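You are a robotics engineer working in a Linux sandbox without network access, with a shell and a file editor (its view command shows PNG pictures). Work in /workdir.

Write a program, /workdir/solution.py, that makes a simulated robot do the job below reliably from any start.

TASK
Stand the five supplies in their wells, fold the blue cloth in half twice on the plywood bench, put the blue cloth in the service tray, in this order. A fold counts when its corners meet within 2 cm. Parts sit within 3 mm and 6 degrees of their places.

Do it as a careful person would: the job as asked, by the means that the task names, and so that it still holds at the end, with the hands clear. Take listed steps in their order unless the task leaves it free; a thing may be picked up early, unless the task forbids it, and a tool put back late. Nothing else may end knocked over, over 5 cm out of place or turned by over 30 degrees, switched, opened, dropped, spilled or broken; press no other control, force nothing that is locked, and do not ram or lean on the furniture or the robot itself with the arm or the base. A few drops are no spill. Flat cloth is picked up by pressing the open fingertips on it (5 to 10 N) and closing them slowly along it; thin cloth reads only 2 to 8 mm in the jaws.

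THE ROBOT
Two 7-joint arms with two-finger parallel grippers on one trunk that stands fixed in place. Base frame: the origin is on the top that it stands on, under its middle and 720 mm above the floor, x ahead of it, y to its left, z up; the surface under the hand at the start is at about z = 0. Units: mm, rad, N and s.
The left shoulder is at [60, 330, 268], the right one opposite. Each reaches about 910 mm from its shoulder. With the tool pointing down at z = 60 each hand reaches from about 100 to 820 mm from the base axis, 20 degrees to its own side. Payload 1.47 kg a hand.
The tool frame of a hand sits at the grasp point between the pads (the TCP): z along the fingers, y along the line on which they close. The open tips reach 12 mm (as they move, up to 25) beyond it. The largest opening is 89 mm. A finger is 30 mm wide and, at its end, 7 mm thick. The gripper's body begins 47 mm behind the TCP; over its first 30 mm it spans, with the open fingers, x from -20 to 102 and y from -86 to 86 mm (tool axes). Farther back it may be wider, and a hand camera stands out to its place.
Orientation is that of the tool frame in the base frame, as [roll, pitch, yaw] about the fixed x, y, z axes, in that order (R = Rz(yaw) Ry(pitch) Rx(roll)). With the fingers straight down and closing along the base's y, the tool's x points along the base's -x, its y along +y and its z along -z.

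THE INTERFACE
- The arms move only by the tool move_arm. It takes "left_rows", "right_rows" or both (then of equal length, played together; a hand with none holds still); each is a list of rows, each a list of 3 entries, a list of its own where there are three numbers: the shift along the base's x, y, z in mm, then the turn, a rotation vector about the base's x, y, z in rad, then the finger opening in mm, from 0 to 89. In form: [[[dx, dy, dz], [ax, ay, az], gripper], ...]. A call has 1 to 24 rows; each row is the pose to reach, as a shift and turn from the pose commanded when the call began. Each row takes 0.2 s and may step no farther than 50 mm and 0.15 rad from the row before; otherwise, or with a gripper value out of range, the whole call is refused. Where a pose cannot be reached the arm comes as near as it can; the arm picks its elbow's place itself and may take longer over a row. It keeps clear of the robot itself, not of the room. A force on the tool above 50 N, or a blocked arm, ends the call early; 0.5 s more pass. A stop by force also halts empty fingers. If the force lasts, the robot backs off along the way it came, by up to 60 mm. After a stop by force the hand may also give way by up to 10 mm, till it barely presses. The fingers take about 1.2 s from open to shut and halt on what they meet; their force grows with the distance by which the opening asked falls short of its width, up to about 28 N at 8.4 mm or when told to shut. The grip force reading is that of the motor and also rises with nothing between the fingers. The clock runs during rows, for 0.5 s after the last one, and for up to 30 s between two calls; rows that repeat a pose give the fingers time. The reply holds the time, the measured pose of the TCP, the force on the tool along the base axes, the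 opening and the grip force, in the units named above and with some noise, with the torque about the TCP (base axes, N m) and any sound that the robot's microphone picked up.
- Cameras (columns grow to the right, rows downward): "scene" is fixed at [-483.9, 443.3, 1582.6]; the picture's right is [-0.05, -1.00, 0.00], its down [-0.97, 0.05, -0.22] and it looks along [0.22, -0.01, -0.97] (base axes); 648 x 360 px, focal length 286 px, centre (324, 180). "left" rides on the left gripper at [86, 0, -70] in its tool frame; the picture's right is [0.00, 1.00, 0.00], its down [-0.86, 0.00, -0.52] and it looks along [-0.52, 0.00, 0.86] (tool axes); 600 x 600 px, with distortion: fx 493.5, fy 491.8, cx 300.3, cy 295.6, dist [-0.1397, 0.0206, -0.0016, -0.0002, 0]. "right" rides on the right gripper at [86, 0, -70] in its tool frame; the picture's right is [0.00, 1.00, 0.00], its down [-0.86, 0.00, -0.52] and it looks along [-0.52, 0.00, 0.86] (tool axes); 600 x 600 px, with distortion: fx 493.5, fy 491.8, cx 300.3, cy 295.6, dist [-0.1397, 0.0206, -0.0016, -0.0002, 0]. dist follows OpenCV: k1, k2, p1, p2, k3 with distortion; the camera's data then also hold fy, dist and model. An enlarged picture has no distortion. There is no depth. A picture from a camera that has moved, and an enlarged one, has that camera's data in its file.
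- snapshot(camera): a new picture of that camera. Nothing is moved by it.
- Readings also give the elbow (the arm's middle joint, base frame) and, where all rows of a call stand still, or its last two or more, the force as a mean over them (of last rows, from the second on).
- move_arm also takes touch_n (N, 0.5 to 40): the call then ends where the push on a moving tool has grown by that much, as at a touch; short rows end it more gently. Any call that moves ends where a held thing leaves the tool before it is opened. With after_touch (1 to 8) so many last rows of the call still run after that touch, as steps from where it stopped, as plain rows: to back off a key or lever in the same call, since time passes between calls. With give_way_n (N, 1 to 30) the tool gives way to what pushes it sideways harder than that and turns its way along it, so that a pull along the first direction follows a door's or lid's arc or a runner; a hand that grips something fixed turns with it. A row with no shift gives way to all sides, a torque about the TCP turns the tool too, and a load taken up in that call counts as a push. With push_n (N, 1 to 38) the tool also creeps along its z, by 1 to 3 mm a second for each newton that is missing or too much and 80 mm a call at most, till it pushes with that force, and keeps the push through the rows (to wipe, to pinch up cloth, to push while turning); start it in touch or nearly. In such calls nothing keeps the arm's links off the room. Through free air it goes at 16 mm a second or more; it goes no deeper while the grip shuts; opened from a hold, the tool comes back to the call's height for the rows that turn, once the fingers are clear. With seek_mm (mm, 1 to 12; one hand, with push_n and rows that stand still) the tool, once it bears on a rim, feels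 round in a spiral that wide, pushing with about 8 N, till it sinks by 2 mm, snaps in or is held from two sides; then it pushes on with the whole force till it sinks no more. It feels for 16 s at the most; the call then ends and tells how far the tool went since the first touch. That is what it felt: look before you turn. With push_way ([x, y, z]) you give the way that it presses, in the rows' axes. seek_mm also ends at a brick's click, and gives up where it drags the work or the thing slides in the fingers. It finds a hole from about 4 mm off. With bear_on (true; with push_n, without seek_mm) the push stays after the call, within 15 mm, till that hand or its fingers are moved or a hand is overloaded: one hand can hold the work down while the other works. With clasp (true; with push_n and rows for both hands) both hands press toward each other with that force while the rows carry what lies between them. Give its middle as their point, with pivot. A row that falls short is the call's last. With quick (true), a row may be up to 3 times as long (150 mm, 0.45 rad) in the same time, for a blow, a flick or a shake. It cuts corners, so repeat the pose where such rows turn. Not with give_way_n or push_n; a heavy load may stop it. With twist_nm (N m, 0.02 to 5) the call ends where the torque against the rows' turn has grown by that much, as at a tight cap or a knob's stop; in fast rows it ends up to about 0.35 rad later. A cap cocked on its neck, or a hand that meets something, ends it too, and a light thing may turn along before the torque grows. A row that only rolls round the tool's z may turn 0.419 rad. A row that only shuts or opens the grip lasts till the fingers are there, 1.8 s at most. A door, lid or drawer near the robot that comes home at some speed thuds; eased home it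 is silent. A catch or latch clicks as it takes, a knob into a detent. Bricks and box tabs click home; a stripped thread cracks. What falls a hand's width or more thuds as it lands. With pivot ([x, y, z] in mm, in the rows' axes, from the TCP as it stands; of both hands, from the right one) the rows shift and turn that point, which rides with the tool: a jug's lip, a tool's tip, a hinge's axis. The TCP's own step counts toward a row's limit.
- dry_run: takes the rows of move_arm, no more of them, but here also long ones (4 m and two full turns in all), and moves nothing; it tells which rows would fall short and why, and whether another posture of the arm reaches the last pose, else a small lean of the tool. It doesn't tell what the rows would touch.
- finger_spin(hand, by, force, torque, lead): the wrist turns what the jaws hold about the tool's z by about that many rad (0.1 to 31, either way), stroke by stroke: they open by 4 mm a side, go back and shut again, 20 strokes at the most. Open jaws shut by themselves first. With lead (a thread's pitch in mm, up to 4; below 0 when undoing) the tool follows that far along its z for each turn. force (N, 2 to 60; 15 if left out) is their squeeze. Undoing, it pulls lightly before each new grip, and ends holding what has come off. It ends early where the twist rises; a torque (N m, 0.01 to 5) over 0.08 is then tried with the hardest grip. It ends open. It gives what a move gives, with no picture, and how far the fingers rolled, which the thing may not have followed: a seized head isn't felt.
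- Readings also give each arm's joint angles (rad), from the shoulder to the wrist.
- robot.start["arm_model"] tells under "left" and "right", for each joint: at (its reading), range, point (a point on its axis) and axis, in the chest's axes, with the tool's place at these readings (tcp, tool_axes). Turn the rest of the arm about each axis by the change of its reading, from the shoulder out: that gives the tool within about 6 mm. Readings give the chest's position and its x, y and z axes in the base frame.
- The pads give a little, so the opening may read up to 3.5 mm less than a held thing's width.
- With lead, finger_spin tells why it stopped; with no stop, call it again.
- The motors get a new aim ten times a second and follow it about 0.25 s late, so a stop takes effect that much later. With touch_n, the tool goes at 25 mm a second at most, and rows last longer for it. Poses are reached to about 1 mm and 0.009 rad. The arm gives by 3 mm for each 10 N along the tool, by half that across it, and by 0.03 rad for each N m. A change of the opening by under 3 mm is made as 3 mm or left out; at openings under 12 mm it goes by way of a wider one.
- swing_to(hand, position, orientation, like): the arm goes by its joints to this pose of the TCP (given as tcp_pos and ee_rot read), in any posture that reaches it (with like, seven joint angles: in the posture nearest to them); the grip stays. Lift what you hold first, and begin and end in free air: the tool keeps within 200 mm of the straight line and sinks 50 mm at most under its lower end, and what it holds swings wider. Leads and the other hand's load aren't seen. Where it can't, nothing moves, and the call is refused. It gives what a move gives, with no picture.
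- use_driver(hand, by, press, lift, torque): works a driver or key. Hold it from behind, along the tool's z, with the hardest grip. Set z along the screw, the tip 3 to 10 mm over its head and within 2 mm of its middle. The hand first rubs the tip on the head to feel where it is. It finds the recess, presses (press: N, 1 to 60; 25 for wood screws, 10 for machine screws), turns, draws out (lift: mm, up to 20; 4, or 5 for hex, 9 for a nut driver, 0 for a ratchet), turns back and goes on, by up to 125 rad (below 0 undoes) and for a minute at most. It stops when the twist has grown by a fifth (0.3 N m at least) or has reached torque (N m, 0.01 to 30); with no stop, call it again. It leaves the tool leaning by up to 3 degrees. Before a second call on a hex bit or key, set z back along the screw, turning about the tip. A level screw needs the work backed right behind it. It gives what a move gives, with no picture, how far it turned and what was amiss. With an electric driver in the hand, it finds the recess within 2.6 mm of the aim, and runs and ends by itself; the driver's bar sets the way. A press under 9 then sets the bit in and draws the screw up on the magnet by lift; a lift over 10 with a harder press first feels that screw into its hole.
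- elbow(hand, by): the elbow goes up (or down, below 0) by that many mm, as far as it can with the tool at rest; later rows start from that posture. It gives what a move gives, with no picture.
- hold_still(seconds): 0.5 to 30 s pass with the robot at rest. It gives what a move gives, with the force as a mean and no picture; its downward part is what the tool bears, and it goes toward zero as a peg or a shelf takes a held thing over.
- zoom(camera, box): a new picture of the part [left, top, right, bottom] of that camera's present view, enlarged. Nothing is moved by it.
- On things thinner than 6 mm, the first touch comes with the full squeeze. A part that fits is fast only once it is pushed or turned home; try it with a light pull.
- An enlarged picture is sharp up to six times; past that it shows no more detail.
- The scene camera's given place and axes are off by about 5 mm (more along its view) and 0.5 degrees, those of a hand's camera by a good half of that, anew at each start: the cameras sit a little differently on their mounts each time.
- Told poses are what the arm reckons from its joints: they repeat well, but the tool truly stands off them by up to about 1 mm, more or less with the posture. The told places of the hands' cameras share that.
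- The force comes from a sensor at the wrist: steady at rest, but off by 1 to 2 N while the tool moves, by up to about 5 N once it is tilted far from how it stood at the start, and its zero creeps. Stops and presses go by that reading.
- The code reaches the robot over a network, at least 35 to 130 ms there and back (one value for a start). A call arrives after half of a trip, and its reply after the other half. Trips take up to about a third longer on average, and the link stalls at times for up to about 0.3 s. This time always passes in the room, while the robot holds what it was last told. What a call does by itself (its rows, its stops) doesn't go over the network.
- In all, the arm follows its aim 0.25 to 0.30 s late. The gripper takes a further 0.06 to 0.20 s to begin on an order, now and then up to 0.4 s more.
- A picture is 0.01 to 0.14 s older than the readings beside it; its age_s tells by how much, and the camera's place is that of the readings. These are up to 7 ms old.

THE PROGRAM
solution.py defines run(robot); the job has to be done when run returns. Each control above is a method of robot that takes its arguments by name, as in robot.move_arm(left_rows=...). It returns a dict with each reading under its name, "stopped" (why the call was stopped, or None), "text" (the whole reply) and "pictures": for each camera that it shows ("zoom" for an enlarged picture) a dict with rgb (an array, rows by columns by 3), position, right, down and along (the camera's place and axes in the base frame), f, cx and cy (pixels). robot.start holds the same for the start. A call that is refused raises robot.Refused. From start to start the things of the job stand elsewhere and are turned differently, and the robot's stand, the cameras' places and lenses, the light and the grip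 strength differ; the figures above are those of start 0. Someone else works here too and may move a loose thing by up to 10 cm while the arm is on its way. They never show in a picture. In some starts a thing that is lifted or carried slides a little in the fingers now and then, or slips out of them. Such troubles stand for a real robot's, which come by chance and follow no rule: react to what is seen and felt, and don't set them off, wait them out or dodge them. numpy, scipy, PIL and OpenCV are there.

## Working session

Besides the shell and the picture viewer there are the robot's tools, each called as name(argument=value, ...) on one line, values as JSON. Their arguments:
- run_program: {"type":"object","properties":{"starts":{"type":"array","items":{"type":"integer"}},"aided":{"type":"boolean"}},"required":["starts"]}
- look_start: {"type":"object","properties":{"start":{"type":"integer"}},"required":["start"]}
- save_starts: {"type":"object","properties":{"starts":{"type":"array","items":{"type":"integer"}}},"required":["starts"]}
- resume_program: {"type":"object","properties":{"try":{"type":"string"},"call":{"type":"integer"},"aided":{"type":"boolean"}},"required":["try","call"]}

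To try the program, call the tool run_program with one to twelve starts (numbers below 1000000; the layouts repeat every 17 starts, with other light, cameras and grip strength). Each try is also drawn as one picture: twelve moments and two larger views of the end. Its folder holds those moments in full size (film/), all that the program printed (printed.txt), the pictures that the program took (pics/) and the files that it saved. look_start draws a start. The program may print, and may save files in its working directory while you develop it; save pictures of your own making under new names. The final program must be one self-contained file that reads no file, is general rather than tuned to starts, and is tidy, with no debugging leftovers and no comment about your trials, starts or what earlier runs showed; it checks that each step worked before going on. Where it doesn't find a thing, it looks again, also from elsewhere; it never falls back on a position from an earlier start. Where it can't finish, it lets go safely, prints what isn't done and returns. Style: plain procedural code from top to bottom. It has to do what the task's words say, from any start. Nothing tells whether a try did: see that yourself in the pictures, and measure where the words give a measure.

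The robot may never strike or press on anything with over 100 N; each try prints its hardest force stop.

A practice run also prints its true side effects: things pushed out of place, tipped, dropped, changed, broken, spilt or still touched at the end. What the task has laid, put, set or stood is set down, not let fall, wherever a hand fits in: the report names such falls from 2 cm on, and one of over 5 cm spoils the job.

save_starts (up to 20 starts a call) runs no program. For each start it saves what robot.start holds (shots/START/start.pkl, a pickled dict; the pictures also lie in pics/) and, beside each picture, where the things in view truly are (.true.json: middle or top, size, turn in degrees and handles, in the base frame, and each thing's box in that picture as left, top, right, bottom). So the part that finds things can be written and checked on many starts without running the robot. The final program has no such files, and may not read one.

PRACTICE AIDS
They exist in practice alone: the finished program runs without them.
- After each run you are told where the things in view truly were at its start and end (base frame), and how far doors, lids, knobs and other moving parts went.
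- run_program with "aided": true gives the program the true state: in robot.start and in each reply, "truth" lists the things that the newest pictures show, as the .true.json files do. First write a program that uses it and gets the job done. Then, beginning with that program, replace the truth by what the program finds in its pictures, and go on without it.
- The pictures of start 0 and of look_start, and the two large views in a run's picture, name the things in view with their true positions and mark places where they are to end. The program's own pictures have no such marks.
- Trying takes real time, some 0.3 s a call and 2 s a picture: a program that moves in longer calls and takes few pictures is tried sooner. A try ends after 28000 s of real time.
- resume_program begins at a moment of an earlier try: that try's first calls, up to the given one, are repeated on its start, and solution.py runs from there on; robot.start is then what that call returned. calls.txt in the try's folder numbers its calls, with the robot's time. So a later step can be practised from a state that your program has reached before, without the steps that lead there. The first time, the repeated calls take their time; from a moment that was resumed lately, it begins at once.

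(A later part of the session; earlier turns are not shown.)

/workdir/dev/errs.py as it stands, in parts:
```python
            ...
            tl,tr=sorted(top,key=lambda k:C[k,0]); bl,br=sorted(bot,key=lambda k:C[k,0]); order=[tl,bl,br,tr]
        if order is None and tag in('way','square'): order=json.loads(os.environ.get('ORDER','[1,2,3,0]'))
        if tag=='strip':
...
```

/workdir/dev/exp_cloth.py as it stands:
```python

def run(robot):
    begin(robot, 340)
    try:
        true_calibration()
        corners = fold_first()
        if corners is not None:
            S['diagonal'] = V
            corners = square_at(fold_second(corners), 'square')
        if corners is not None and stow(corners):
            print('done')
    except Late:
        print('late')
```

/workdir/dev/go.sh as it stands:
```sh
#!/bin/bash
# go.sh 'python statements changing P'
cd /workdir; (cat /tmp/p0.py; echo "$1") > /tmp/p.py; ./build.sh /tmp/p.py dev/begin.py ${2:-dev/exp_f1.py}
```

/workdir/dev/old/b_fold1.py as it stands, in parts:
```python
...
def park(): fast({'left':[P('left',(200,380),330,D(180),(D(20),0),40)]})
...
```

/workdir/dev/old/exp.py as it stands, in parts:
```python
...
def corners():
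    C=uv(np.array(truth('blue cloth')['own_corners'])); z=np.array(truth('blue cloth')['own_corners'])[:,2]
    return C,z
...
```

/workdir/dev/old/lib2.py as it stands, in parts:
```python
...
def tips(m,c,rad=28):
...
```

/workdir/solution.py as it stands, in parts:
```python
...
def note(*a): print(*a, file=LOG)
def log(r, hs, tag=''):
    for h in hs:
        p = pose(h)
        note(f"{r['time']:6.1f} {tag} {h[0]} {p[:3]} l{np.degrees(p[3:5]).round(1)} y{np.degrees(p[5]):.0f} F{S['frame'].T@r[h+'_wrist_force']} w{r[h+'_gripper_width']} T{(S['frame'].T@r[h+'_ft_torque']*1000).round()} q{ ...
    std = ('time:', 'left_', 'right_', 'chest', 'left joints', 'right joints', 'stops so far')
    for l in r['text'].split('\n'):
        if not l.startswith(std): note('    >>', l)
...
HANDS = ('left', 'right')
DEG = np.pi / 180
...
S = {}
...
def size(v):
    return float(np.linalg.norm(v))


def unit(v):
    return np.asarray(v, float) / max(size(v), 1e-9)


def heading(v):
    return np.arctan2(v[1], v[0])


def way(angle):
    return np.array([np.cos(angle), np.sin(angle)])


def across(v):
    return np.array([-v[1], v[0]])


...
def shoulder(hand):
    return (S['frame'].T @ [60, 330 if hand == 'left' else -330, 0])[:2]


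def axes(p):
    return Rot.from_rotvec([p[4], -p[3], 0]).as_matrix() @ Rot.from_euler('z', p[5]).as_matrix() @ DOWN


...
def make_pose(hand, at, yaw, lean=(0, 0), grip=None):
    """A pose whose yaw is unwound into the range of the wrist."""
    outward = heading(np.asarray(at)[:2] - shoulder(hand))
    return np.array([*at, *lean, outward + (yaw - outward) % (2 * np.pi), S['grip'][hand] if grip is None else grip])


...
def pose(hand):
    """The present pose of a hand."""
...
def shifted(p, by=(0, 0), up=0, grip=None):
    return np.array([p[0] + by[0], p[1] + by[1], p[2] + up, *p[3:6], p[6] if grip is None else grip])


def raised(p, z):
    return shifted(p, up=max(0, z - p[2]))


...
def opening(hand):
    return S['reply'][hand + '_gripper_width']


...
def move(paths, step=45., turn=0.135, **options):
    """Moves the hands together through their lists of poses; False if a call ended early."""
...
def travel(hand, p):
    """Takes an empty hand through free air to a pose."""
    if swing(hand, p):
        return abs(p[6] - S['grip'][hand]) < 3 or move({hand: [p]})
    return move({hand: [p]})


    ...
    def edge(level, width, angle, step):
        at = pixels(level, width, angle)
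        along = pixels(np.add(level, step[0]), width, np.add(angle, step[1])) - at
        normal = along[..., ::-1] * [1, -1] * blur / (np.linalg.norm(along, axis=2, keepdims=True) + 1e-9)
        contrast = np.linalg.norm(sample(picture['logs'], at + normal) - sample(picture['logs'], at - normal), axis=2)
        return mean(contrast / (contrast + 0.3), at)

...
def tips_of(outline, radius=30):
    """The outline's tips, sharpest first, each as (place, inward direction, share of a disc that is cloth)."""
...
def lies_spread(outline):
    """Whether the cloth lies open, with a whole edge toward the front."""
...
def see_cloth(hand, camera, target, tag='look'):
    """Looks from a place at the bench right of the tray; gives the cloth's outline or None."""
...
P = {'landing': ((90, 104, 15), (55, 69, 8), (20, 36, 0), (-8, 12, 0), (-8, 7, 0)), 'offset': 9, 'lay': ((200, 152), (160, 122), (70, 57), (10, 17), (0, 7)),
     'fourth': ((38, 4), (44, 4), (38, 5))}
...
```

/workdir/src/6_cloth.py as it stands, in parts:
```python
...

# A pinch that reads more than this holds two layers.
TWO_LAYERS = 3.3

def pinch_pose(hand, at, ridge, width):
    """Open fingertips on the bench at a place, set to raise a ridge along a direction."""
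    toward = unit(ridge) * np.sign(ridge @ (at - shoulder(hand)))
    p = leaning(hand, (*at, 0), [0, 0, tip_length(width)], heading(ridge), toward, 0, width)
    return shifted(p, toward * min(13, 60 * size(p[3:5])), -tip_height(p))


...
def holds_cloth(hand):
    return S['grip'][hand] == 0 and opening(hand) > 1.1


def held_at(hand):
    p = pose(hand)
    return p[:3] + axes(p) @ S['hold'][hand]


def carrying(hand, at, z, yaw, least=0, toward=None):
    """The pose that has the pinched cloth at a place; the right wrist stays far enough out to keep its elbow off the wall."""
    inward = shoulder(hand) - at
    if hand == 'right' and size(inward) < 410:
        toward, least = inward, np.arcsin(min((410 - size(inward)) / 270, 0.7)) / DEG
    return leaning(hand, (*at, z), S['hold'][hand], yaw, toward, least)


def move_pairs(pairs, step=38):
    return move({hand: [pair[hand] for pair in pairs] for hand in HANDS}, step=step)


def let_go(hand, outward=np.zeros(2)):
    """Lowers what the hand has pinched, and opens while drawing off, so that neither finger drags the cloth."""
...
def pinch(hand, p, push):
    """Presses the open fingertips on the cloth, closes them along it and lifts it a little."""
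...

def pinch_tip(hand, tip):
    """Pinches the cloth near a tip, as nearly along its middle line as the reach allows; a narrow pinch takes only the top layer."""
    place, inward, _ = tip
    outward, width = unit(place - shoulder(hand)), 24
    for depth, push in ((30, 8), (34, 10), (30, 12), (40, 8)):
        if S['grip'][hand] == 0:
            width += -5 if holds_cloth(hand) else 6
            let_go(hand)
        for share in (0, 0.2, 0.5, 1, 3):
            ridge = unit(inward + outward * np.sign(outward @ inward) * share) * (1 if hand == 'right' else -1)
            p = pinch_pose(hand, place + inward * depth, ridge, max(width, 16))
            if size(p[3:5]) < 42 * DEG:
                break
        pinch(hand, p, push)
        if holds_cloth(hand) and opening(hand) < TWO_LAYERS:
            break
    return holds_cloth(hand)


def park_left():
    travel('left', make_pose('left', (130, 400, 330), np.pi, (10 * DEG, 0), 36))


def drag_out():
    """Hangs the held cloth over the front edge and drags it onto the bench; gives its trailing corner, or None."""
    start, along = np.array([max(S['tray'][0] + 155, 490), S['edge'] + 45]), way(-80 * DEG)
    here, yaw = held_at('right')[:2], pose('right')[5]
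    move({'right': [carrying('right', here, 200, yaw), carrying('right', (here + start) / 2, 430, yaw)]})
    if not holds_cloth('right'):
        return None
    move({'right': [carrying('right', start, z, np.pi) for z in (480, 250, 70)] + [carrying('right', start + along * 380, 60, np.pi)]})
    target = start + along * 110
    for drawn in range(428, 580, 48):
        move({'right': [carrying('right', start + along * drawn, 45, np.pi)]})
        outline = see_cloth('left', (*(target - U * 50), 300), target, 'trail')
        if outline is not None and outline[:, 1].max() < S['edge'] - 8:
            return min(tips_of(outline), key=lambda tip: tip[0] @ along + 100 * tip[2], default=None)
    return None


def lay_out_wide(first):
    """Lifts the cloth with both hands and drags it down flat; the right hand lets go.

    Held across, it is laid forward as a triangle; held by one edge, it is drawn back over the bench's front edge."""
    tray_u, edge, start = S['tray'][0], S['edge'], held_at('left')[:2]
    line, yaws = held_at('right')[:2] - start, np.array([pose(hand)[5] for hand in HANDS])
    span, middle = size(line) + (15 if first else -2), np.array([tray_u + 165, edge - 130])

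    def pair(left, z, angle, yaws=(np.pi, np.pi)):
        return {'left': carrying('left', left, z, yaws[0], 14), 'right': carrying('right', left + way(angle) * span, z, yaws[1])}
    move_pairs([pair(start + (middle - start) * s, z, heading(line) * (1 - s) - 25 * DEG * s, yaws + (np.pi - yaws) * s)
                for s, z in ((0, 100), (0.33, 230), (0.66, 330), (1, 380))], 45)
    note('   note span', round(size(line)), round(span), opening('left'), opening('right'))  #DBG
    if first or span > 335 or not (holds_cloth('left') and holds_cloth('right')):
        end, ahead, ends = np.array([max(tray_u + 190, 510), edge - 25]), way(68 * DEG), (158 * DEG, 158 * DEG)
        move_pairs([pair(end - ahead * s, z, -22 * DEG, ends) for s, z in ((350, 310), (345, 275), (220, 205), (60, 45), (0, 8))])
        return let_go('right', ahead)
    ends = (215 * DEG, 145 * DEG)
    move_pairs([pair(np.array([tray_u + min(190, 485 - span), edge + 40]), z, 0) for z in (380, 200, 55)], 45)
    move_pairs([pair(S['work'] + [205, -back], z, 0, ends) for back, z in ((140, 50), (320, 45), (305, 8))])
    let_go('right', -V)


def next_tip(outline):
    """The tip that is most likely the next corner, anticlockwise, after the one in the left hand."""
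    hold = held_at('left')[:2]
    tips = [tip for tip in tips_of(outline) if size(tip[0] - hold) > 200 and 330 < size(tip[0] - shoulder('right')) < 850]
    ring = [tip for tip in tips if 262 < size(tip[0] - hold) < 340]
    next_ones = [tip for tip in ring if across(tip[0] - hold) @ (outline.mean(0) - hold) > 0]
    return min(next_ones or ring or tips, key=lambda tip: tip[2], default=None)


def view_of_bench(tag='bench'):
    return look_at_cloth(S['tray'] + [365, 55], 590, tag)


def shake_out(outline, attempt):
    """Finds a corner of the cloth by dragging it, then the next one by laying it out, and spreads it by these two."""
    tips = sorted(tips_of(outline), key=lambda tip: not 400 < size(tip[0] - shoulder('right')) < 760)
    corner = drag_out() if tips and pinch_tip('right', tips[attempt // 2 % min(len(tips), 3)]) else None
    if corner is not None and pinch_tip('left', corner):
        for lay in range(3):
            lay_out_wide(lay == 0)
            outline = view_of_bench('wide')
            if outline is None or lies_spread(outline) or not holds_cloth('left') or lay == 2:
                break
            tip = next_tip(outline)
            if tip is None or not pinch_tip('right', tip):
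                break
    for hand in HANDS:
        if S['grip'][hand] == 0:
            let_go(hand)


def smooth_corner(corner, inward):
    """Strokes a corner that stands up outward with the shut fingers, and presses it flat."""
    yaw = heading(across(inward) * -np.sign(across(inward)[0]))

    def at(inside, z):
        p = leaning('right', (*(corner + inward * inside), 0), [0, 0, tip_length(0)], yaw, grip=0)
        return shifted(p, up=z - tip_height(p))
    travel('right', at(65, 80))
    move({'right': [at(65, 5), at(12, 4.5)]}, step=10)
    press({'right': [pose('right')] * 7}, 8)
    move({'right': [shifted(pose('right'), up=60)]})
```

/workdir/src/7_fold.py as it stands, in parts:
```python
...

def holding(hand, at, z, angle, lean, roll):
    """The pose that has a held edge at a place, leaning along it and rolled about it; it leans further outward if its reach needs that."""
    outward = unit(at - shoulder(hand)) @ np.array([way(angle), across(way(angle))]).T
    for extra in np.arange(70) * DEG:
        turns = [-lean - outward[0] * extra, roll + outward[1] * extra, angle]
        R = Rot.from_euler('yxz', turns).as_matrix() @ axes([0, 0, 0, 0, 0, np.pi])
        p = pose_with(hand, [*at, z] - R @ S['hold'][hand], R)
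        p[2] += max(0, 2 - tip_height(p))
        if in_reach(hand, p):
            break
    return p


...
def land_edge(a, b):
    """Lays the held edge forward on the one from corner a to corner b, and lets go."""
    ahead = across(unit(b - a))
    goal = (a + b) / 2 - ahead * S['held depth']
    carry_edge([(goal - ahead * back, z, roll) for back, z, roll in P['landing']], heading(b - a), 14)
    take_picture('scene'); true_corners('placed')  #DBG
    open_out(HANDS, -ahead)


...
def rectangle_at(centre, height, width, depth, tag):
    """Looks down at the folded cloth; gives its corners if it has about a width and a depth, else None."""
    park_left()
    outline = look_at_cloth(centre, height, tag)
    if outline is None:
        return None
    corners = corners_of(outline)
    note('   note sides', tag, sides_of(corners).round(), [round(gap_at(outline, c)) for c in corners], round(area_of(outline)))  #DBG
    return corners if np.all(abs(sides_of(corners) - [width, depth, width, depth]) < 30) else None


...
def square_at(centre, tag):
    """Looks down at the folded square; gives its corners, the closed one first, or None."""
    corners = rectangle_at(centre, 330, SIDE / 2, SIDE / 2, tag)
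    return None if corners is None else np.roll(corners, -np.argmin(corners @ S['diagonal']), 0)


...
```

View /tmp/m.png

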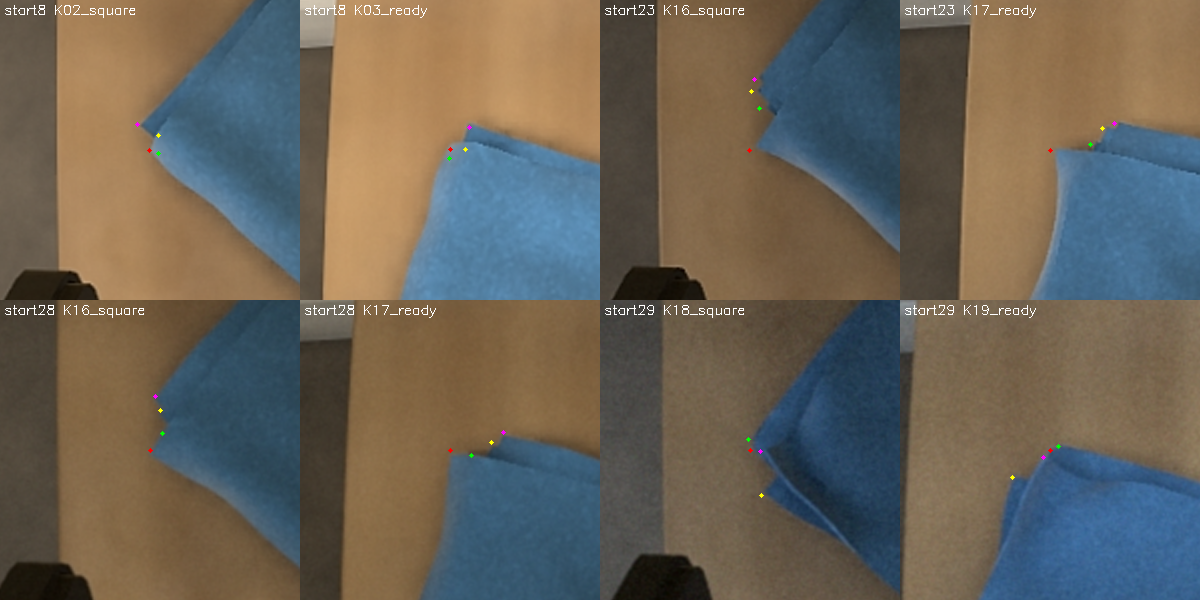

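View /tmp/m2.png

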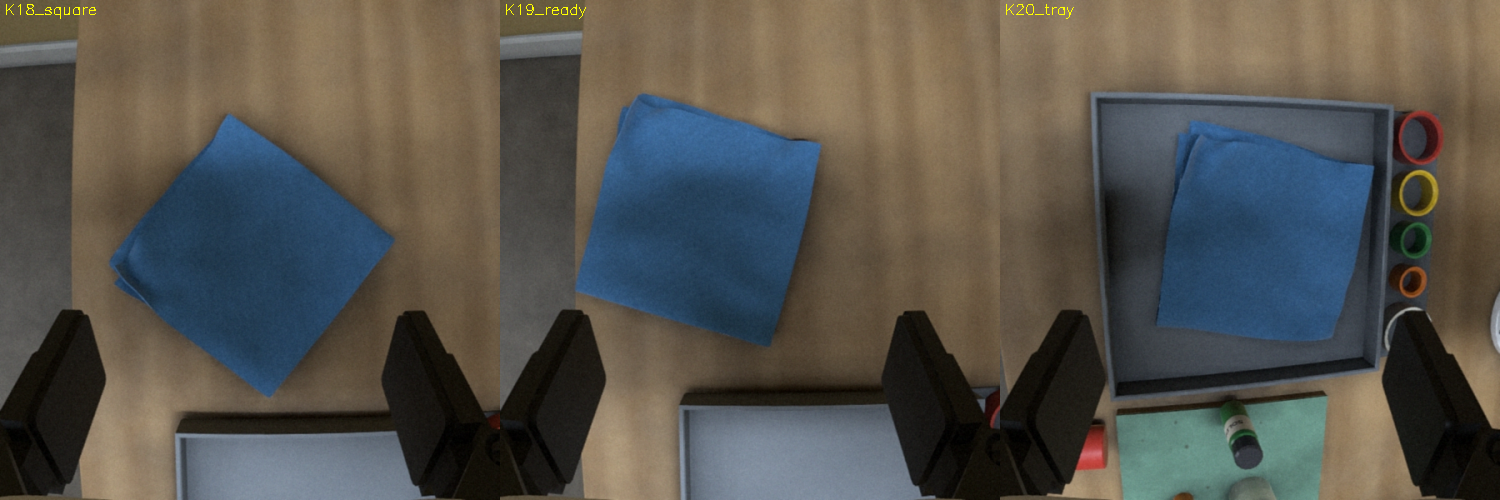

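```bash
cd /workdir; sed -i "s/if order is None and tag in('way','square')/if order is None and tag in('way','square','strip')/" dev/errs.py
python3 - <<'E'
import re
p='src/6_cloth.py'; s=open(p).read()
a=s.index('def pinch_tip('); b=s.index('def park_left(')
s=s[:a]+'''def pinch_tip(hand, tip, depth, width, push):
    """Pinches the cloth near a tip, as nearly along its middle line as the reach allows."""
    place, inward, _ = tip
    outward = unit(place - shoulder(hand))
    for share in (0, 0.2, 0.5, 1, 3):
        ridge = unit(inward + outward * np.sign(outward @ inward) * share) * (1 if hand == 'right' else -1)
        p = pinch_pose(hand, place + inward * depth, ridge, width)
        if size(p[3:5]) < 42 * DEG:
            break
    pinch(hand, p, push)
    if opening(hand) < FIRM:
        let_go(hand)
    return holds_cloth(hand)


def take_tip(hand, tip, depth=30):
    return any(pinch_tip(hand, tip, depth + more, 36, push) for more, push in ((0, 8), (8, 12), (14, 10)))


def take_top_layer(tip):
    """Pinches a tip with the right hand; where that takes two layers, a narrower pinch takes the upper one."""
    width = 36
    for depth, push in ((38, 8), (38, 12), (44, 8), (34, 12), (38, 8)):
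        if holds_cloth('right'):
            let_go('right')
            width = max(width - 12, 21)
        if pinch_tip('right', tip, depth - (36 - width) / 2, width, push) and opening('right') < TWO_LAYERS:
            break
    return holds_cloth('right')


def raise_elbow():
    """Brings the right elbow back up where it has sunk toward the left arm."""
    p, elbow = pose('right'), S['frame'].T @ S['reply']['right_elbow']
    wrist = p[:2] - 247 * axes(p)[:2, 2]
    note('   note elbow', elbow, round((elbow[:2] - shoulder('right')) @ across(unit(wrist - shoulder('right')))))  #DBG
    if (elbow[:2] - shoulder('right')) @ across(unit(wrist - shoulder('right'))) > 70:
        S['reply'] = S['robot'].elbow(hand='right', by=200)
        log(S['reply'], ['right'], 'elbow'); note('   note elbow now', S['frame'].T @ S['reply']['right_elbow'])  #DBG


def put_aside():
    """Lays down in the middle of the free bench what the hands still hold, and opens them."""
    holder = max(HANDS, key=holds_cloth)
    for hand in HANDS:
        if S['grip'][hand] == 0 and not (hand == holder and holds_cloth(hand)):
            p = shifted(pose(hand), grip=36)
            move({hand: [p, raised(p, 200)]})
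            park(hand)
    if holds_cloth(holder):
        spot = np.array([S['tray'][0], S['edge']]) + ((210, -130) if holder == 'left' else (300, -180))
        yaw = pose(holder)[5]
        move({holder: [carrying(holder, held_at(holder)[:2], 380, yaw), carrying(holder, spot + U * 50, 380, np.pi), carrying(holder, spot, 20, np.pi)]})
        let_go(holder)


'''+s[b:]
s=s.replace('''# A pinch that reads more than this holds two layers.
TWO_LAYERS = 3.3''','''# What the jaws read at the least with a firm hold on the cloth, and with a hold on two layers.
FIRM, TWO_LAYERS = 1.5, 3.4''')
s=s.replace('''def park_left():
    travel('left', make_pose('left', (130, 400, 330), np.pi, (10 * DEG, 0), 36))
''','''def park(hand):
    travel(hand, make_pose(hand, (150, 390, 330) if hand == 'left' else (720, -200, 330), np.pi, (12 * DEG, 0), 36))
''')
s=s.replace('''    if not holds_cloth('right'):
        return None
    move({'right': [carrying('right', start, z''','''    if opening('right') < FIRM:
        return None
    move({'right': [carrying('right', start, z''')
s=s.replace('''            return min(tips_of(outline), key=lambda tip: tip[0] @ along''','''            raise_elbow()
            return min(tips_of(outline), key=lambda tip: tip[0] @ along''')
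a=s.index("    span, middle = size(line)"); b=s.index('def next_tip(')
s=s[:a]+'''    span = size(line) + (np.clip(400 - size(line), 0, 15) if first else -2)
    middle = np.array([tray_u + 165, edge - 130])

    def pair(left, z, angle, yaws=(np.pi, np.pi)):
        return {'left': carrying('left', left, z, yaws[0], 14), 'right': carrying('right', left + way(angle) * span, z, yaws[1])}
    if not move_pairs([pair(start + (middle - start) * s, z, heading(line) * (1 - s) - 25 * DEG * s, yaws + (np.pi - yaws) * s)
                       for s, z in ((0, 100), (0.33, 230), (0.66, 330), (1, 380))], 45):
        return False
    note('   note span', round(size(line)), round(span), opening('left'), opening('right'))  #DBG
    raise_elbow()
    if first or span > 335:
        end, ahead, ends = np.array([max(tray_u + 190, 510), edge - 25]), way(68 * DEG), (158 * DEG, 158 * DEG)
        laid = move_pairs([pair(end - ahead * s, z, -22 * DEG, ends) for s, z in ((350, 310), (345, 275), (220, 205), (60, 45), (0, 8))])
    else:
        ahead, ends = -V, (215 * DEG, 145 * DEG)
        laid = (move_pairs([pair(np.array([tray_u + min(190, 485 - span), edge + 40]), z, 0) for z in (380, 200, 55)], 45)
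                and move_pairs([pair(S['work'] + [205, -back], z, 0, ends) for back, z in ((140, 50), (320, 45), (305, 8))]))
    if laid:
        let_go('right', ahead)
    return laid


'''+s[b:]
s=s.replace('''    return move({hand: [pair[hand] for pair in pairs] for hand in HANDS}, step=step)''','''    return move({hand: [pair[hand] for pair in pairs] for hand in HANDS}, step=step) and all(map(holds_cloth, HANDS))''')
a=s.index("    corner = drag_out() if tips"); b=s.index('def smooth_corner(')
s=s[:a]+'''    corner = drag_out() if tips and take_tip('right', tips[attempt // 2 % min(len(tips), 3)], 30 + 30 * (attempt % 2)) else None
    if corner is not None and take_tip('left', corner):
        for lay in range(3):
            if not lay_out_wide(lay == 0):
                break
            outline = view_of_bench('wide')
            tip = None if outline is None or lay == 2 or lies_spread(outline) else next_tip(outline)
            if tip is None or not take_top_layer(tip):
                return let_go('left')
    put_aside()


'''+s[b:]
s=s.replace('''    Held across, it is laid forward as a triangle; held by one edge, it is drawn back over the bench's front edge."""''','''    Held across, it is laid forward as a triangle; held by one edge, it is drawn back over the bench's front edge.
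    False if a hand loses it or can't go on."""''')
open(p,'w').write(s)
p='src/7_fold.py'; s=open(p).read()
s=s.replace("park_left()","park('left')")
s=s.replace("for back, z, roll in P['landing']]","for back, z, roll in LANDING]")
s=s.replace('''def holding(hand, at, z''','''# The way of the held edge onto the far one: distance before it, height, degrees that the fingers point forward.
LANDING = ((90, 93, 22), (55, 58, 20), (20, 28, 15), (-10, 12, 5), (-10, 7, 0))


def holding(hand, at, z''')
s=s.replace('''    return None if corners is None else np.roll(''','''    if corners is not None and tag == 'square':  #DBG
        free = corners[np.argmax(corners @ S['diagonal'])]  #DBG
        see_cloth('right', (*(free - S['diagonal'] * 25), 180), free - S['diagonal'] * 25, 'near')  #DBG
    return None if corners is None else np.roll(''')
open(p,'w').write(s)
E
sed -i 's/begin(robot, 340)/begin(robot, 330)/' dev/exp_cloth.py
dev/go.sh "" dev/exp_cloth.py; python3 dev/errs.py 084_start8 085_start8 089_start8 090_start23 090_start28 090_start29; grep -n "park_left" solution.py
```

```text
084    8
    180 strip  L(  3, -3,  4) R( -3, -9,  2)  10  [338 166 342 164.] [0,5,2,1] 56922
    215 square TL(  9, -4,  1) BL( -0, -3,  3) BR(  0,  3,  5) TR( -0, -3,  7) max  12 flat  11
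    243 tray   TL(  9, -4,  5) BL(  1, -2,  7) BR( -1,  2, 11) TR( -4,-14, 12) max  17 flat  16
085    8
    216 square TL(  9, -4,  1) BL( -0, -3,  3) BR(  0,  3,  5) TR( -0, -3,  7) max  12 flat  11
    252 tray   TL(  1,-18, 27) BL(  1, -8, 22) BR( -1,  8, 14) TR( -6,  3, 15) max  29 flat  26
089    8
    180 strip  L(  3, -3,  4) R( -3, -9,  2)  10  [338 166 342 165.] [1,5,2,1] 56893
    218 square TL(  4, -7,  1) BL( -1, -4,  3) BR(  1,  4,  5) TR(  4, -5,  5) max  12 flat  11  [171 180 171 172.] [1,5,4,1] 29994
    232 ready  TL(  6, -7,  1) BL( -1, -3,  3) BR(  1,  3,  5) TR(  4, -5,  5) max  13 flat  12
    258 tray   TL(  4, -4,  5) BL( -1, -2,  7) BR(  1,  2, 10) TR(  5, -6, 10) max   9 flat   9
090   23
    231 strip  L(  4, -5,  8) R( -7, 11,  1)  13  [337 167 339 154.] [1,4,1,1] 55212
    273 square TL(  5, -7,  1) BL(  2, -1,  1) BR( -2,  1,  2) TR( 16,-15,  3) max  24 flat  24  [175 178 171 172.] [6,12,4,1] 3010
    287 ready  TL(  4, -8,  1) BL(  2, -1,  1) BR( -2,  1,  2) TR( 16,-14,  3) max  23 flat  23
    313 tray   TL(  7, -3,  5) BL(  2, -1,  6) BR( -2,  1,  7) TR( 17,-13, 13) max  24 flat  24
090   28
    235 strip  L( 14, -8, 13) R(  0,-10,  2)  21  [341 166 339 160.] [4,4,2,1] 56066
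    273 square TL(  6, -7,  1) BL(  2, -2,  1) BR( -2,  2,  3) TR( 11,-10,  7) max  17 flat  17  [169 179 169 171.] [1,11,3,2] 2963
    288 ready  TL(  7, -8,  1) BL(  1, -2,  2) BR( -1,  2,  3) TR( 13,-10,  7) max  19 flat  18
    316 tray   TL(  6, -2,  5) BL(  2, -1,  7) BR( -2,  1, 11) TR( 10,-10, 18) max  18 flat  16
090   29
    211 strip  L(  1,  6,  0) R(-11,-16, 15)  25  [339 167 340 163.] [4,4,1,2] 56470
    253 square TL(  9,-15,  3) BL( -1,  2,  1) BR(  1, -2,  2) TR( -8,-10, 26) max  29 flat  20  [171 178 169 170.] [1,10,2,1] 2962
    266 ready  TL( 10,-14,  3) BL( -1,  1,  1) BR(  1, -1,  2) TR( -6,-11, 25) max  28 flat  19
    293 tray   TL( 10, -7,  8) BL(  1,  3,  5) BR( -1, -3,  9) TR( -7,-11, 27) max  27 flat  16
```

run_program(starts=[34,35,36,37,39,44,45,46,47,48,49,50], aided=true)

```text
start 34: the program ran to its end; ended at 254 s after 122 calls; force stops 0; side effects: none; picture: runs/091_start34/film.png
truly, at the start (base frame, mm): contact spray can middle [162.0, -55.0, 62.0], turned 104.0 degrees; flux bottle middle [249.0, 13.0, 47.0], turned -58.0 degrees; solder tube middle [131.0, 18.0, 47.0], turned -116.0 degrees; paste jar middle [175.0, 136.0, 36.0], turned -151.0 degrees; blue cloth middle [616.0, -557.0, 20.0], its own corners [[680.0, -662.0, 4.0], [686.0, -559.0, 2.0], [576.0, -476.0, 1.0], [577.0, -641.0, 5.0]], 24% lying open; service tray top [370.0, -153.0, 4.0], turned 135.0 degrees; service tray middle [346.0, -177.0, 15.0], turned 135.0 degrees; supplies mat middle [203.0, 25.0, 6.0], turned 136.0 degrees
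truly, at the end (base frame, mm): contact spray can middle [162.0, -55.0, 62.0], turned 104.0 degrees; flux bottle middle [249.0, 13.0, 47.0], turned -58.0 degrees; solder tube middle [131.0, 18.0, 47.0], turned -116.0 degrees; glue tube middle [242.0, 77.0, 42.0], turned 148.0 degrees; paste jar middle [175.0, 136.0, 36.0], turned -151.0 degrees; blue cloth middle [366.0, -162.0, 8.0], its own corners [[478.0, -179.0, 11.0], [481.0, -176.0, 7.0], [479.0, -171.0, 8.0], [474.0, -179.0, 15.0]], 26% lying open; service tray top [370.0, -153.0, 4.0], turned 135.0 degrees; service tray middle [346.0, -177.0, 15.0], turned 135.0 degrees; supplies mat middle [203.0, 25.0, 6.0], turned 136.0 degrees
done

start 35: the program ran to its end; ended at 299 s after 140 calls; force stops 0; side effects: none; picture: runs/091_start35/film.png
truly, at the start (base frame, mm): contact spray can middle [99.0, 173.0, 62.0], turned 23.0 degrees; flux bottle middle [139.0, 110.0, 47.0], turned 151.0 degrees; solder tube middle [165.0, 4.0, 47.0], turned 27.0 degrees; glue tube middle [10.0, 170.0, 10.0], turned 43.0 degrees; paste jar middle [194.0, 144.0, 36.0], turned -33.0 degrees; blue cloth middle [483.0, -496.0, 21.0], its own corners [[532.0, -598.0, 8.0], [553.0, -506.0, 1.0], [461.0, -428.0, 1.0], [420.0, -587.0, 9.0]], 22% lying open; service tray top [300.0, -82.0, 4.0], turned 135.0 degrees; service tray middle [276.0, -106.0, 15.0], turned 135.0 degrees
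truly, at the end (base frame, mm): flux bottle middle [139.0, 110.0, 47.0], turned 151.0 degrees; solder tube middle [165.0, 4.0, 47.0], turned 27.0 degrees; paste jar middle [194.0, 144.0, 36.0], turned -33.0 degrees; blue cloth middle [298.0, -107.0, 7.0], its own corners [[409.0, -132.0, 10.0], [408.0, -140.0, 17.0], [406.0, -139.0, 18.0], [393.0, -131.0, 16.0]], 26% lying open; service tray top [300.0, -82.0, 4.0], turned 135.0 degrees; service tray middle [276.0, -106.0, 15.0], turned 135.0 degrees; supplies mat middle [134.0, 106.0, 6.0], turned 135.0 degrees
done

start 36: the program ran to its end; ended at 234 s after 107 calls; force stops 0; side effects: none; picture: runs/091_start36/film.png
truly, at the start (base frame, mm): contact spray can middle [147.0, -28.0, 62.0], turned -109.0 degrees; flux bottle middle [65.0, 171.0, 16.0], turned 45.0 degrees; solder tube middle [249.0, 184.0, 12.0], turned -36.0 degrees; glue tube middle [120.0, 214.0, 10.0], turned 40.0 degrees; paste jar middle [124.0, 49.0, 36.0], turned 52.0 degrees; blue cloth middle [532.0, -486.0, 24.0], its own corners [[607.0, -559.0, 3.0], [600.0, -480.0, 1.0], [505.0, -403.0, 2.0], [486.0, -577.0, 1.0]], 19% lying open; plywood bench top [99.0, -184.0, 0.0], turned 135.0 degrees; service tray top [335.0, -117.0, 4.0], turned 135.0 degrees; service tray middle [311.0, -141.0, 15.0], turned 135.0 degrees
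truly, at the end (base frame, mm): contact spray can middle [147.0, -28.0, 62.0], turned -109.0 degrees; flux bottle middle [65.0, 171.0, 16.0], turned 45.0 degrees; glue tube middle [120.0, 214.0, 10.0], turned 40.0 degrees; paste jar middle [124.0, 49.0, 36.0], turned 52.0 degrees; blue cloth middle [578.0, -269.0, 6.0], its own corners [[651.0, -188.0, 9.0], [643.0, -176.0, 1.0], [668.0, -195.0, 2.0], [694.0, -242.0, 2.0]], 29% lying open; plywood bench top [99.0, -184.0, 0.0], turned 135.0 degrees; service tray top [335.0, -117.0, 4.0], turned 135.0 degrees; service tray middle [311.0, -141.0, 15.0], turned 135.0 degrees; supplies mat middle [170.0, 71.0, 6.0], turned 135.0 degrees

start 37: the program ran to its end; ended at 331 s after 142 calls; force stops 0; side effects: none; picture: runs/091_start37/film.png
truly, at the start (base frame, mm): contact spray can middle [182.0, -20.0, 62.0], turned 41.0 degrees; flux bottle middle [325.0, 113.0, 16.0], turned 134.0 degrees; paste jar middle [181.0, 157.0, 36.0], turned 10.0 degrees; blue cloth middle [650.0, -525.0, 22.0], its own corners [[656.0, -648.0, 17.0], [724.0, -587.0, 17.0], [642.0, -451.0, 2.0], [537.0, -532.0, 1.0]], 21% lying open; plywood bench top [134.0, -219.0, 0.0], turned 135.0 degrees; service tray top [370.0, -153.0, 4.0], turned 135.0 degrees; service tray middle [346.0, -177.0, 15.0], turned 135.0 degrees; supplies mat middle [184.0, 44.0, 6.0], turned 134.0 degrees
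truly, at the end (base frame, mm): contact spray can middle [182.0, -20.0, 62.0], turned 41.0 degrees; flux bottle middle [325.0, 113.0, 16.0], turned 134.0 degrees; paste jar middle [181.0, 157.0, 36.0], turned 10.0 degrees; blue cloth middle [598.0, -289.0, 5.0], its own corners [[676.0, -202.0, 5.0], [664.0, -199.0, 14.0], [659.0, -195.0, 6.0], [670.0, -202.0, 3.0]], 26% lying open; plywood bench top [134.0, -219.0, 0.0], turned 135.0 degrees; service tray top [370.0, -153.0, 4.0], turned 135.0 degrees; service tray middle [346.0, -177.0, 15.0], turned 135.0 degrees; supplies mat middle [184.0, 44.0, 6.0], turned 134.0 degrees
late

start 39: the program ran to its end; ended at 302 s after 134 calls; force stops 0; side effects: none; picture: runs/091_start39/film.png
truly, at the start (base frame, mm): contact spray can middle [87.0, -57.0, 19.0], turned 140.0 degrees; paste jar middle [249.0, 142.0, 36.0], turned -78.0 degrees; blue cloth middle [589.0, -484.0, 22.0], its own corners [[658.0, -576.0, 10.0], [662.0, -492.0, 1.0], [576.0, -359.0, 2.0], [535.0, -576.0, 1.0]], 23% lying open; plywood bench top [99.0, -184.0, 0.0], turned 135.0 degrees; service tray top [335.0, -117.0, 4.0], turned 135.0 degrees; service tray middle [311.0, -141.0, 15.0], turned 135.0 degrees; supplies mat middle [183.0, 85.0, 6.0], turned 141.0 degrees
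truly, at the end (base frame, mm): contact spray can middle [87.0, -57.0, 19.0], turned 140.0 degrees; glue tube middle [192.0, 38.0, 42.0], turned -47.0 degrees; paste jar middle [249.0, 142.0, 36.0], turned -78.0 degrees; blue cloth middle [330.0, -134.0, 8.0], its own corners [[441.0, -144.0, 14.0], [442.0, -158.0, 5.0], [440.0, -159.0, 7.0], [438.0, -165.0, 15.0]], 26% lying open; service tray top [335.0, -117.0, 4.0], turned 135.0 degrees; service tray middle [311.0, -141.0, 15.0], turned 135.0 degrees; supplies mat middle [183.0, 85.0, 6.0], turned 141.0 degrees
done

start 44: the program ran to its end; ended at 358 s after 142 calls; force stops 0; side effects: screen cloth is still touched; picture: runs/091_start44/film.png
truly, at the start (base frame, mm): contact spray can middle [208.0, 76.0, 62.0], turned 38.0 degrees; flux bottle middle [143.0, 117.0, 47.0], turned -117.0 degrees; solder tube middle [121.0, -48.0, 12.0], turned 123.0 degrees; paste jar middle [297.0, 72.0, 36.0], turned -89.0 degrees; blue cloth middle [633.0, -511.0, 19.0], its own corners [[647.0, -644.0, 1.0], [702.0, -546.0, 2.0], [656.0, -405.0, 1.0], [554.0, -566.0, 1.0]], 27% lying open; plywood bench top [134.0, -219.0, 0.0], turned 135.0 degrees; service tray top [370.0, -153.0, 4.0], turned 135.0 degrees; service tray middle [346.0, -177.0, 15.0], turned 135.0 degrees; supplies mat middle [210.0, 62.0, 6.0], turned 123.0 degrees
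truly, at the end (base frame, mm): solder tube middle [121.0, -48.0, 12.0], turned 123.0 degrees; paste jar middle [297.0, 72.0, 36.0], turned -89.0 degrees; blue cloth middle [454.0, -344.0, 16.0], its own corners [[463.0, -465.0, 46.0], [547.0, -268.0, 1.0], [457.0, -474.0, 62.0], [585.0, -273.0, 5.0]], 23% lying open; plywood bench top [134.0, -219.0, 0.0], turned 135.0 degrees; service tray top [370.0, -153.0, 4.0], turned 135.0 degrees; service tray middle [346.0, -177.0, 15.0], turned 135.0 degrees; supplies mat middle [210.0, 62.0, 6.0], turned 123.0 degrees
late

start 45: the program ran to its end; ended at 281 s after 132 calls; force stops 0; side effects: none; picture: runs/091_start45/film.png
truly, at the start (base frame, mm): contact spray can middle [71.0, -66.0, 19.0], turned -42.0 degrees; paste jar middle [223.0, 145.0, 36.0], turned 16.0 degrees; blue cloth middle [559.0, -481.0, 20.0], its own corners [[606.0, -585.0, 5.0], [625.0, -489.0, 1.0], [538.0, -397.0, 1.0], [461.0, -554.0, 1.0]], 21% lying open; plywood bench top [99.0, -184.0, 0.0], turned 135.0 degrees; service tray top [335.0, -117.0, 4.0], turned 135.0 degrees; service tray middle [311.0, -141.0, 15.0], turned 135.0 degrees; supplies mat middle [145.0, 99.0, 6.0], turned 138.0 degrees
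truly, at the end (base frame, mm): contact spray can middle [71.0, -66.0, 19.0], turned -42.0 degrees; glue tube middle [190.0, 49.0, 42.0], turned -32.0 degrees; paste jar middle [223.0, 145.0, 36.0], turned 16.0 degrees; blue cloth middle [335.0, -137.0, 8.0], its own corners [[445.0, -155.0, 14.0], [447.0, -164.0, 5.0], [446.0, -165.0, 11.0], [442.0, -168.0, 11.0]], 26% lying open; plywood bench top [99.0, -184.0, 0.0], turned 135.0 degrees; service tray top [335.0, -117.0, 4.0], turned 135.0 degrees; service tray middle [311.0, -141.0, 15.0], turned 135.0 degrees; supplies mat middle [145.0, 99.0, 6.0], turned 138.0 degrees
done

start 46: the program ran to its end; ended at 233 s after 109 calls; force stops 0; side effects: none; picture: runs/091_start46/film.png
truly, at the start (base frame, mm): contact spray can middle [378.0, 98.0, 19.0], turned 134.0 degrees; flux bottle middle [201.0, 159.0, 47.0], turned 61.0 degrees; solder tube middle [273.0, -32.0, 47.0], turned 105.0 degrees; paste jar middle [191.0, 27.0, 36.0], turned -174.0 degrees; blue cloth middle [538.0, -599.0, 20.0], its own corners [[578.0, -715.0, 1.0], [611.0, -613.0, 1.0], [508.0, -500.0, 1.0], [458.0, -667.0, 22.0]], 24% lying open; service tray top [370.0, -153.0, 4.0], turned 135.0 degrees; service tray middle [346.0, -177.0, 15.0], turned 135.0 degrees; supplies mat middle [211.0, 40.0, 6.0], turned 134.0 degrees
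truly, at the end (base frame, mm): solder tube middle [273.0, -32.0, 47.0], turned 105.0 degrees; paste jar middle [191.0, 27.0, 36.0], turned -174.0 degrees; blue cloth middle [613.0, -301.0, 6.0], its own corners [[682.0, -213.0, 1.0], [686.0, -215.0, 1.0], [709.0, -238.0, 2.0], [729.0, -279.0, 1.0]], 28% lying open; service tray top [370.0, -153.0, 4.0], turned 135.0 degrees; service tray middle [346.0, -177.0, 15.0], turned 135.0 degrees; supplies mat middle [211.0, 40.0, 6.0], turned 134.0 degrees

start 47: the program ran to its end; ended at 241 s after 110 calls; force stops 0; side effects: none; picture: runs/091_start47/film.png
truly, at the start (base frame, mm): contact spray can middle [101.0, 124.0, 62.0], turned 129.0 degrees; flux bottle middle [318.0, 120.0, 16.0], turned 134.0 degrees; solder tube middle [179.0, -13.0, 47.0], turned -146.0 degrees; paste jar middle [223.0, 130.0, 36.0], turned 120.0 degrees; blue cloth middle [591.0, -548.0, 19.0], its own corners [[650.0, -647.0, 12.0], [660.0, -549.0, 1.0], [571.0, -490.0, 1.0], [484.0, -640.0, 1.0]], 23% lying open; plywood bench top [99.0, -184.0, 0.0], turned 135.0 degrees; service tray top [335.0, -117.0, 4.0], turned 135.0 degrees; service tray middle [311.0, -141.0, 15.0], turned 135.0 degrees; supplies mat middle [160.0, 68.0, 6.0], turned 134.0 degrees
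truly, at the end (base frame, mm): contact spray can middle [101.0, 124.0, 62.0], turned 129.0 degrees; flux bottle middle [318.0, 120.0, 16.0], turned 134.0 degrees; solder tube middle [179.0, -13.0, 47.0], turned -146.0 degrees; paste jar middle [223.0, 130.0, 36.0], turned 120.0 degrees; blue cloth middle [579.0, -261.0, 8.0], its own corners [[652.0, -194.0, 4.0], [628.0, -161.0, 1.0], [656.0, -174.0, 2.0], [690.0, -227.0, 4.0]], 28% lying open; plywood bench top [99.0, -184.0, 0.0], turned 135.0 degrees; service tray top [335.0, -117.0, 4.0], turned 135.0 degrees; service tray middle [311.0, -141.0, 15.0], turned 135.0 degrees; supplies mat middle [160.0, 68.0, 6.0], turned 134.0 degrees

start 48: the program ran to its end; ended at 259 s after 126 calls; force stops 0; side effects: none; picture: runs/091_start48/film.png
truly, at the start (base frame, mm): contact spray can middle [157.0, 104.0, 62.0], turned -57.0 degrees; flux bottle middle [98.0, 209.0, 16.0], turned 49.0 degrees; paste jar middle [220.0, 148.0, 36.0], turned 100.0 degrees; blue cloth middle [617.0, -517.0, 19.0], its own corners [[632.0, -637.0, 8.0], [692.0, -576.0, 1.0], [607.0, -435.0, 1.0], [550.0, -588.0, 10.0]], 22% lying open; plywood bench top [99.0, -184.0, 0.0], turned 135.0 degrees; service tray top [335.0, -117.0, 4.0], turned 135.0 degrees; service tray middle [311.0, -141.0, 15.0], turned 135.0 degrees; supplies mat middle [169.0, 67.0, 6.0], turned 139.0 degrees
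truly, at the end (base frame, mm): contact spray can middle [157.0, 104.0, 62.0], turned -57.0 degrees; flux bottle middle [98.0, 209.0, 16.0], turned 49.0 degrees; solder tube middle [200.0, 25.0, 47.0], turned -42.0 degrees; paste jar middle [220.0, 148.0, 36.0], turned 100.0 degrees; blue cloth middle [334.0, -155.0, 9.0], its own corners [[433.0, -182.0, 27.0], [433.0, -185.0, 28.0], [423.0, -198.0, 34.0], [421.0, -197.0, 37.0]], 25% lying open; plywood bench top [99.0, -184.0, 0.0], turned 135.0 degrees; service tray top [335.0, -117.0, 4.0], turned 135.0 degrees; service tray middle [311.0, -141.0, 15.0], turned 135.0 degrees; supplies mat middle [169.0, 67.0, 6.0], turned 139.0 degrees
done

start 49: the program ran to its end; ended at 289 s after 132 calls; force stops 0; side effects: none; picture: runs/091_start49/film.png
truly, at the start (base frame, mm): contact spray can middle [216.0, 65.0, 62.0], turned -113.0 degrees; flux bottle middle [114.0, 159.0, 47.0], turned 14.0 degrees; paste jar middle [237.0, 149.0, 36.0], turned 62.0 degrees; blue cloth middle [558.0, -431.0, 22.0], its own corners [[617.0, -528.0, 10.0], [620.0, -424.0, 1.0], [548.0, -343.0, 1.0], [523.0, -533.0, 2.0]], 20% lying open; plywood bench top [134.0, -149.0, 0.0], turned 135.0 degrees; service tray top [371.0, -82.0, 4.0], turned 135.0 degrees; service tray middle [346.0, -106.0, 15.0], turned 135.0 degrees; supplies mat middle [197.0, 119.0, 6.0], turned 135.0 degrees
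truly, at the end (base frame, mm): contact spray can middle [216.0, 65.0, 62.0], turned -113.0 degrees; flux bottle middle [114.0, 159.0, 47.0], turned 14.0 degrees; solder tube middle [125.0, 67.0, 47.0], turned 105.0 degrees; glue tube middle [171.0, 123.0, 42.0], turned 141.0 degrees; paste jar middle [237.0, 149.0, 36.0], turned 62.0 degrees; blue cloth middle [369.0, -87.0, 8.0], its own corners [[481.0, -84.0, 12.0], [481.0, -99.0, 5.0], [482.0, -102.0, 6.0], [481.0, -107.0, 11.0]], 26% lying open; plywood bench top [134.0, -149.0, 0.0], turned 135.0 degrees; service tray top [370.0, -82.0, 4.0], turned 135.0 degrees; service tray middle [346.0, -106.0, 15.0], turned 135.0 degrees; supplies mat middle [197.0, 119.0, 6.0], turned 135.0 degrees
done

start 50: the program ran to its end; ended at 333 s after 141 calls; force stops 0; side effects: none; picture: runs/091_start50/film.png
truly, at the start (base frame, mm): contact spray can middle [105.0, 81.0, 62.0], turned 27.0 degrees; flux bottle middle [42.0, 166.0, 16.0], turned -135.0 degrees; solder tube middle [160.0, 126.0, 47.0], turned -121.0 degrees; glue tube middle [288.0, 50.0, 42.0], turned 33.0 degrees; paste jar middle [122.0, -2.0, 36.0], turned 180.0 degrees; blue cloth middle [528.0, -562.0, 21.0], its own corners [[617.0, -645.0, 7.0], [604.0, -563.0, 1.0], [470.0, -484.0, 1.0], [511.0, -646.0, 1.0]], 21% lying open; plywood bench top [99.0, -184.0, 0.0], turned 135.0 degrees; service tray top [335.0, -117.0, 4.0], turned 135.0 degrees; service tray middle [311.0, -141.0, 15.0], turned 135.0 degrees; supplies mat middle [170.0, 71.0, 6.0], turned 135.0 degrees
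truly, at the end (base frame, mm): contact spray can middle [105.0, 81.0, 62.0], turned 27.0 degrees; solder tube middle [160.0, 126.0, 47.0], turned -121.0 degrees; paste jar middle [122.0, -2.0, 36.0], turned 180.0 degrees; blue cloth middle [564.0, -259.0, 4.0], its own corners [[644.0, -178.0, 6.0], [644.0, -177.0, 8.0], [639.0, -174.0, 9.0], [635.0, -173.0, 2.0]], 26% lying open; plywood bench top [99.0, -184.0, 0.0], turned 135.0 degrees; service tray top [335.0, -117.0, 4.0], turned 135.0 degrees; service tray middle [311.0, -141.0, 15.0], turned 135.0 degrees; supplies mat middle [170.0, 71.0, 6.0], turned 135.0 degrees
late
```

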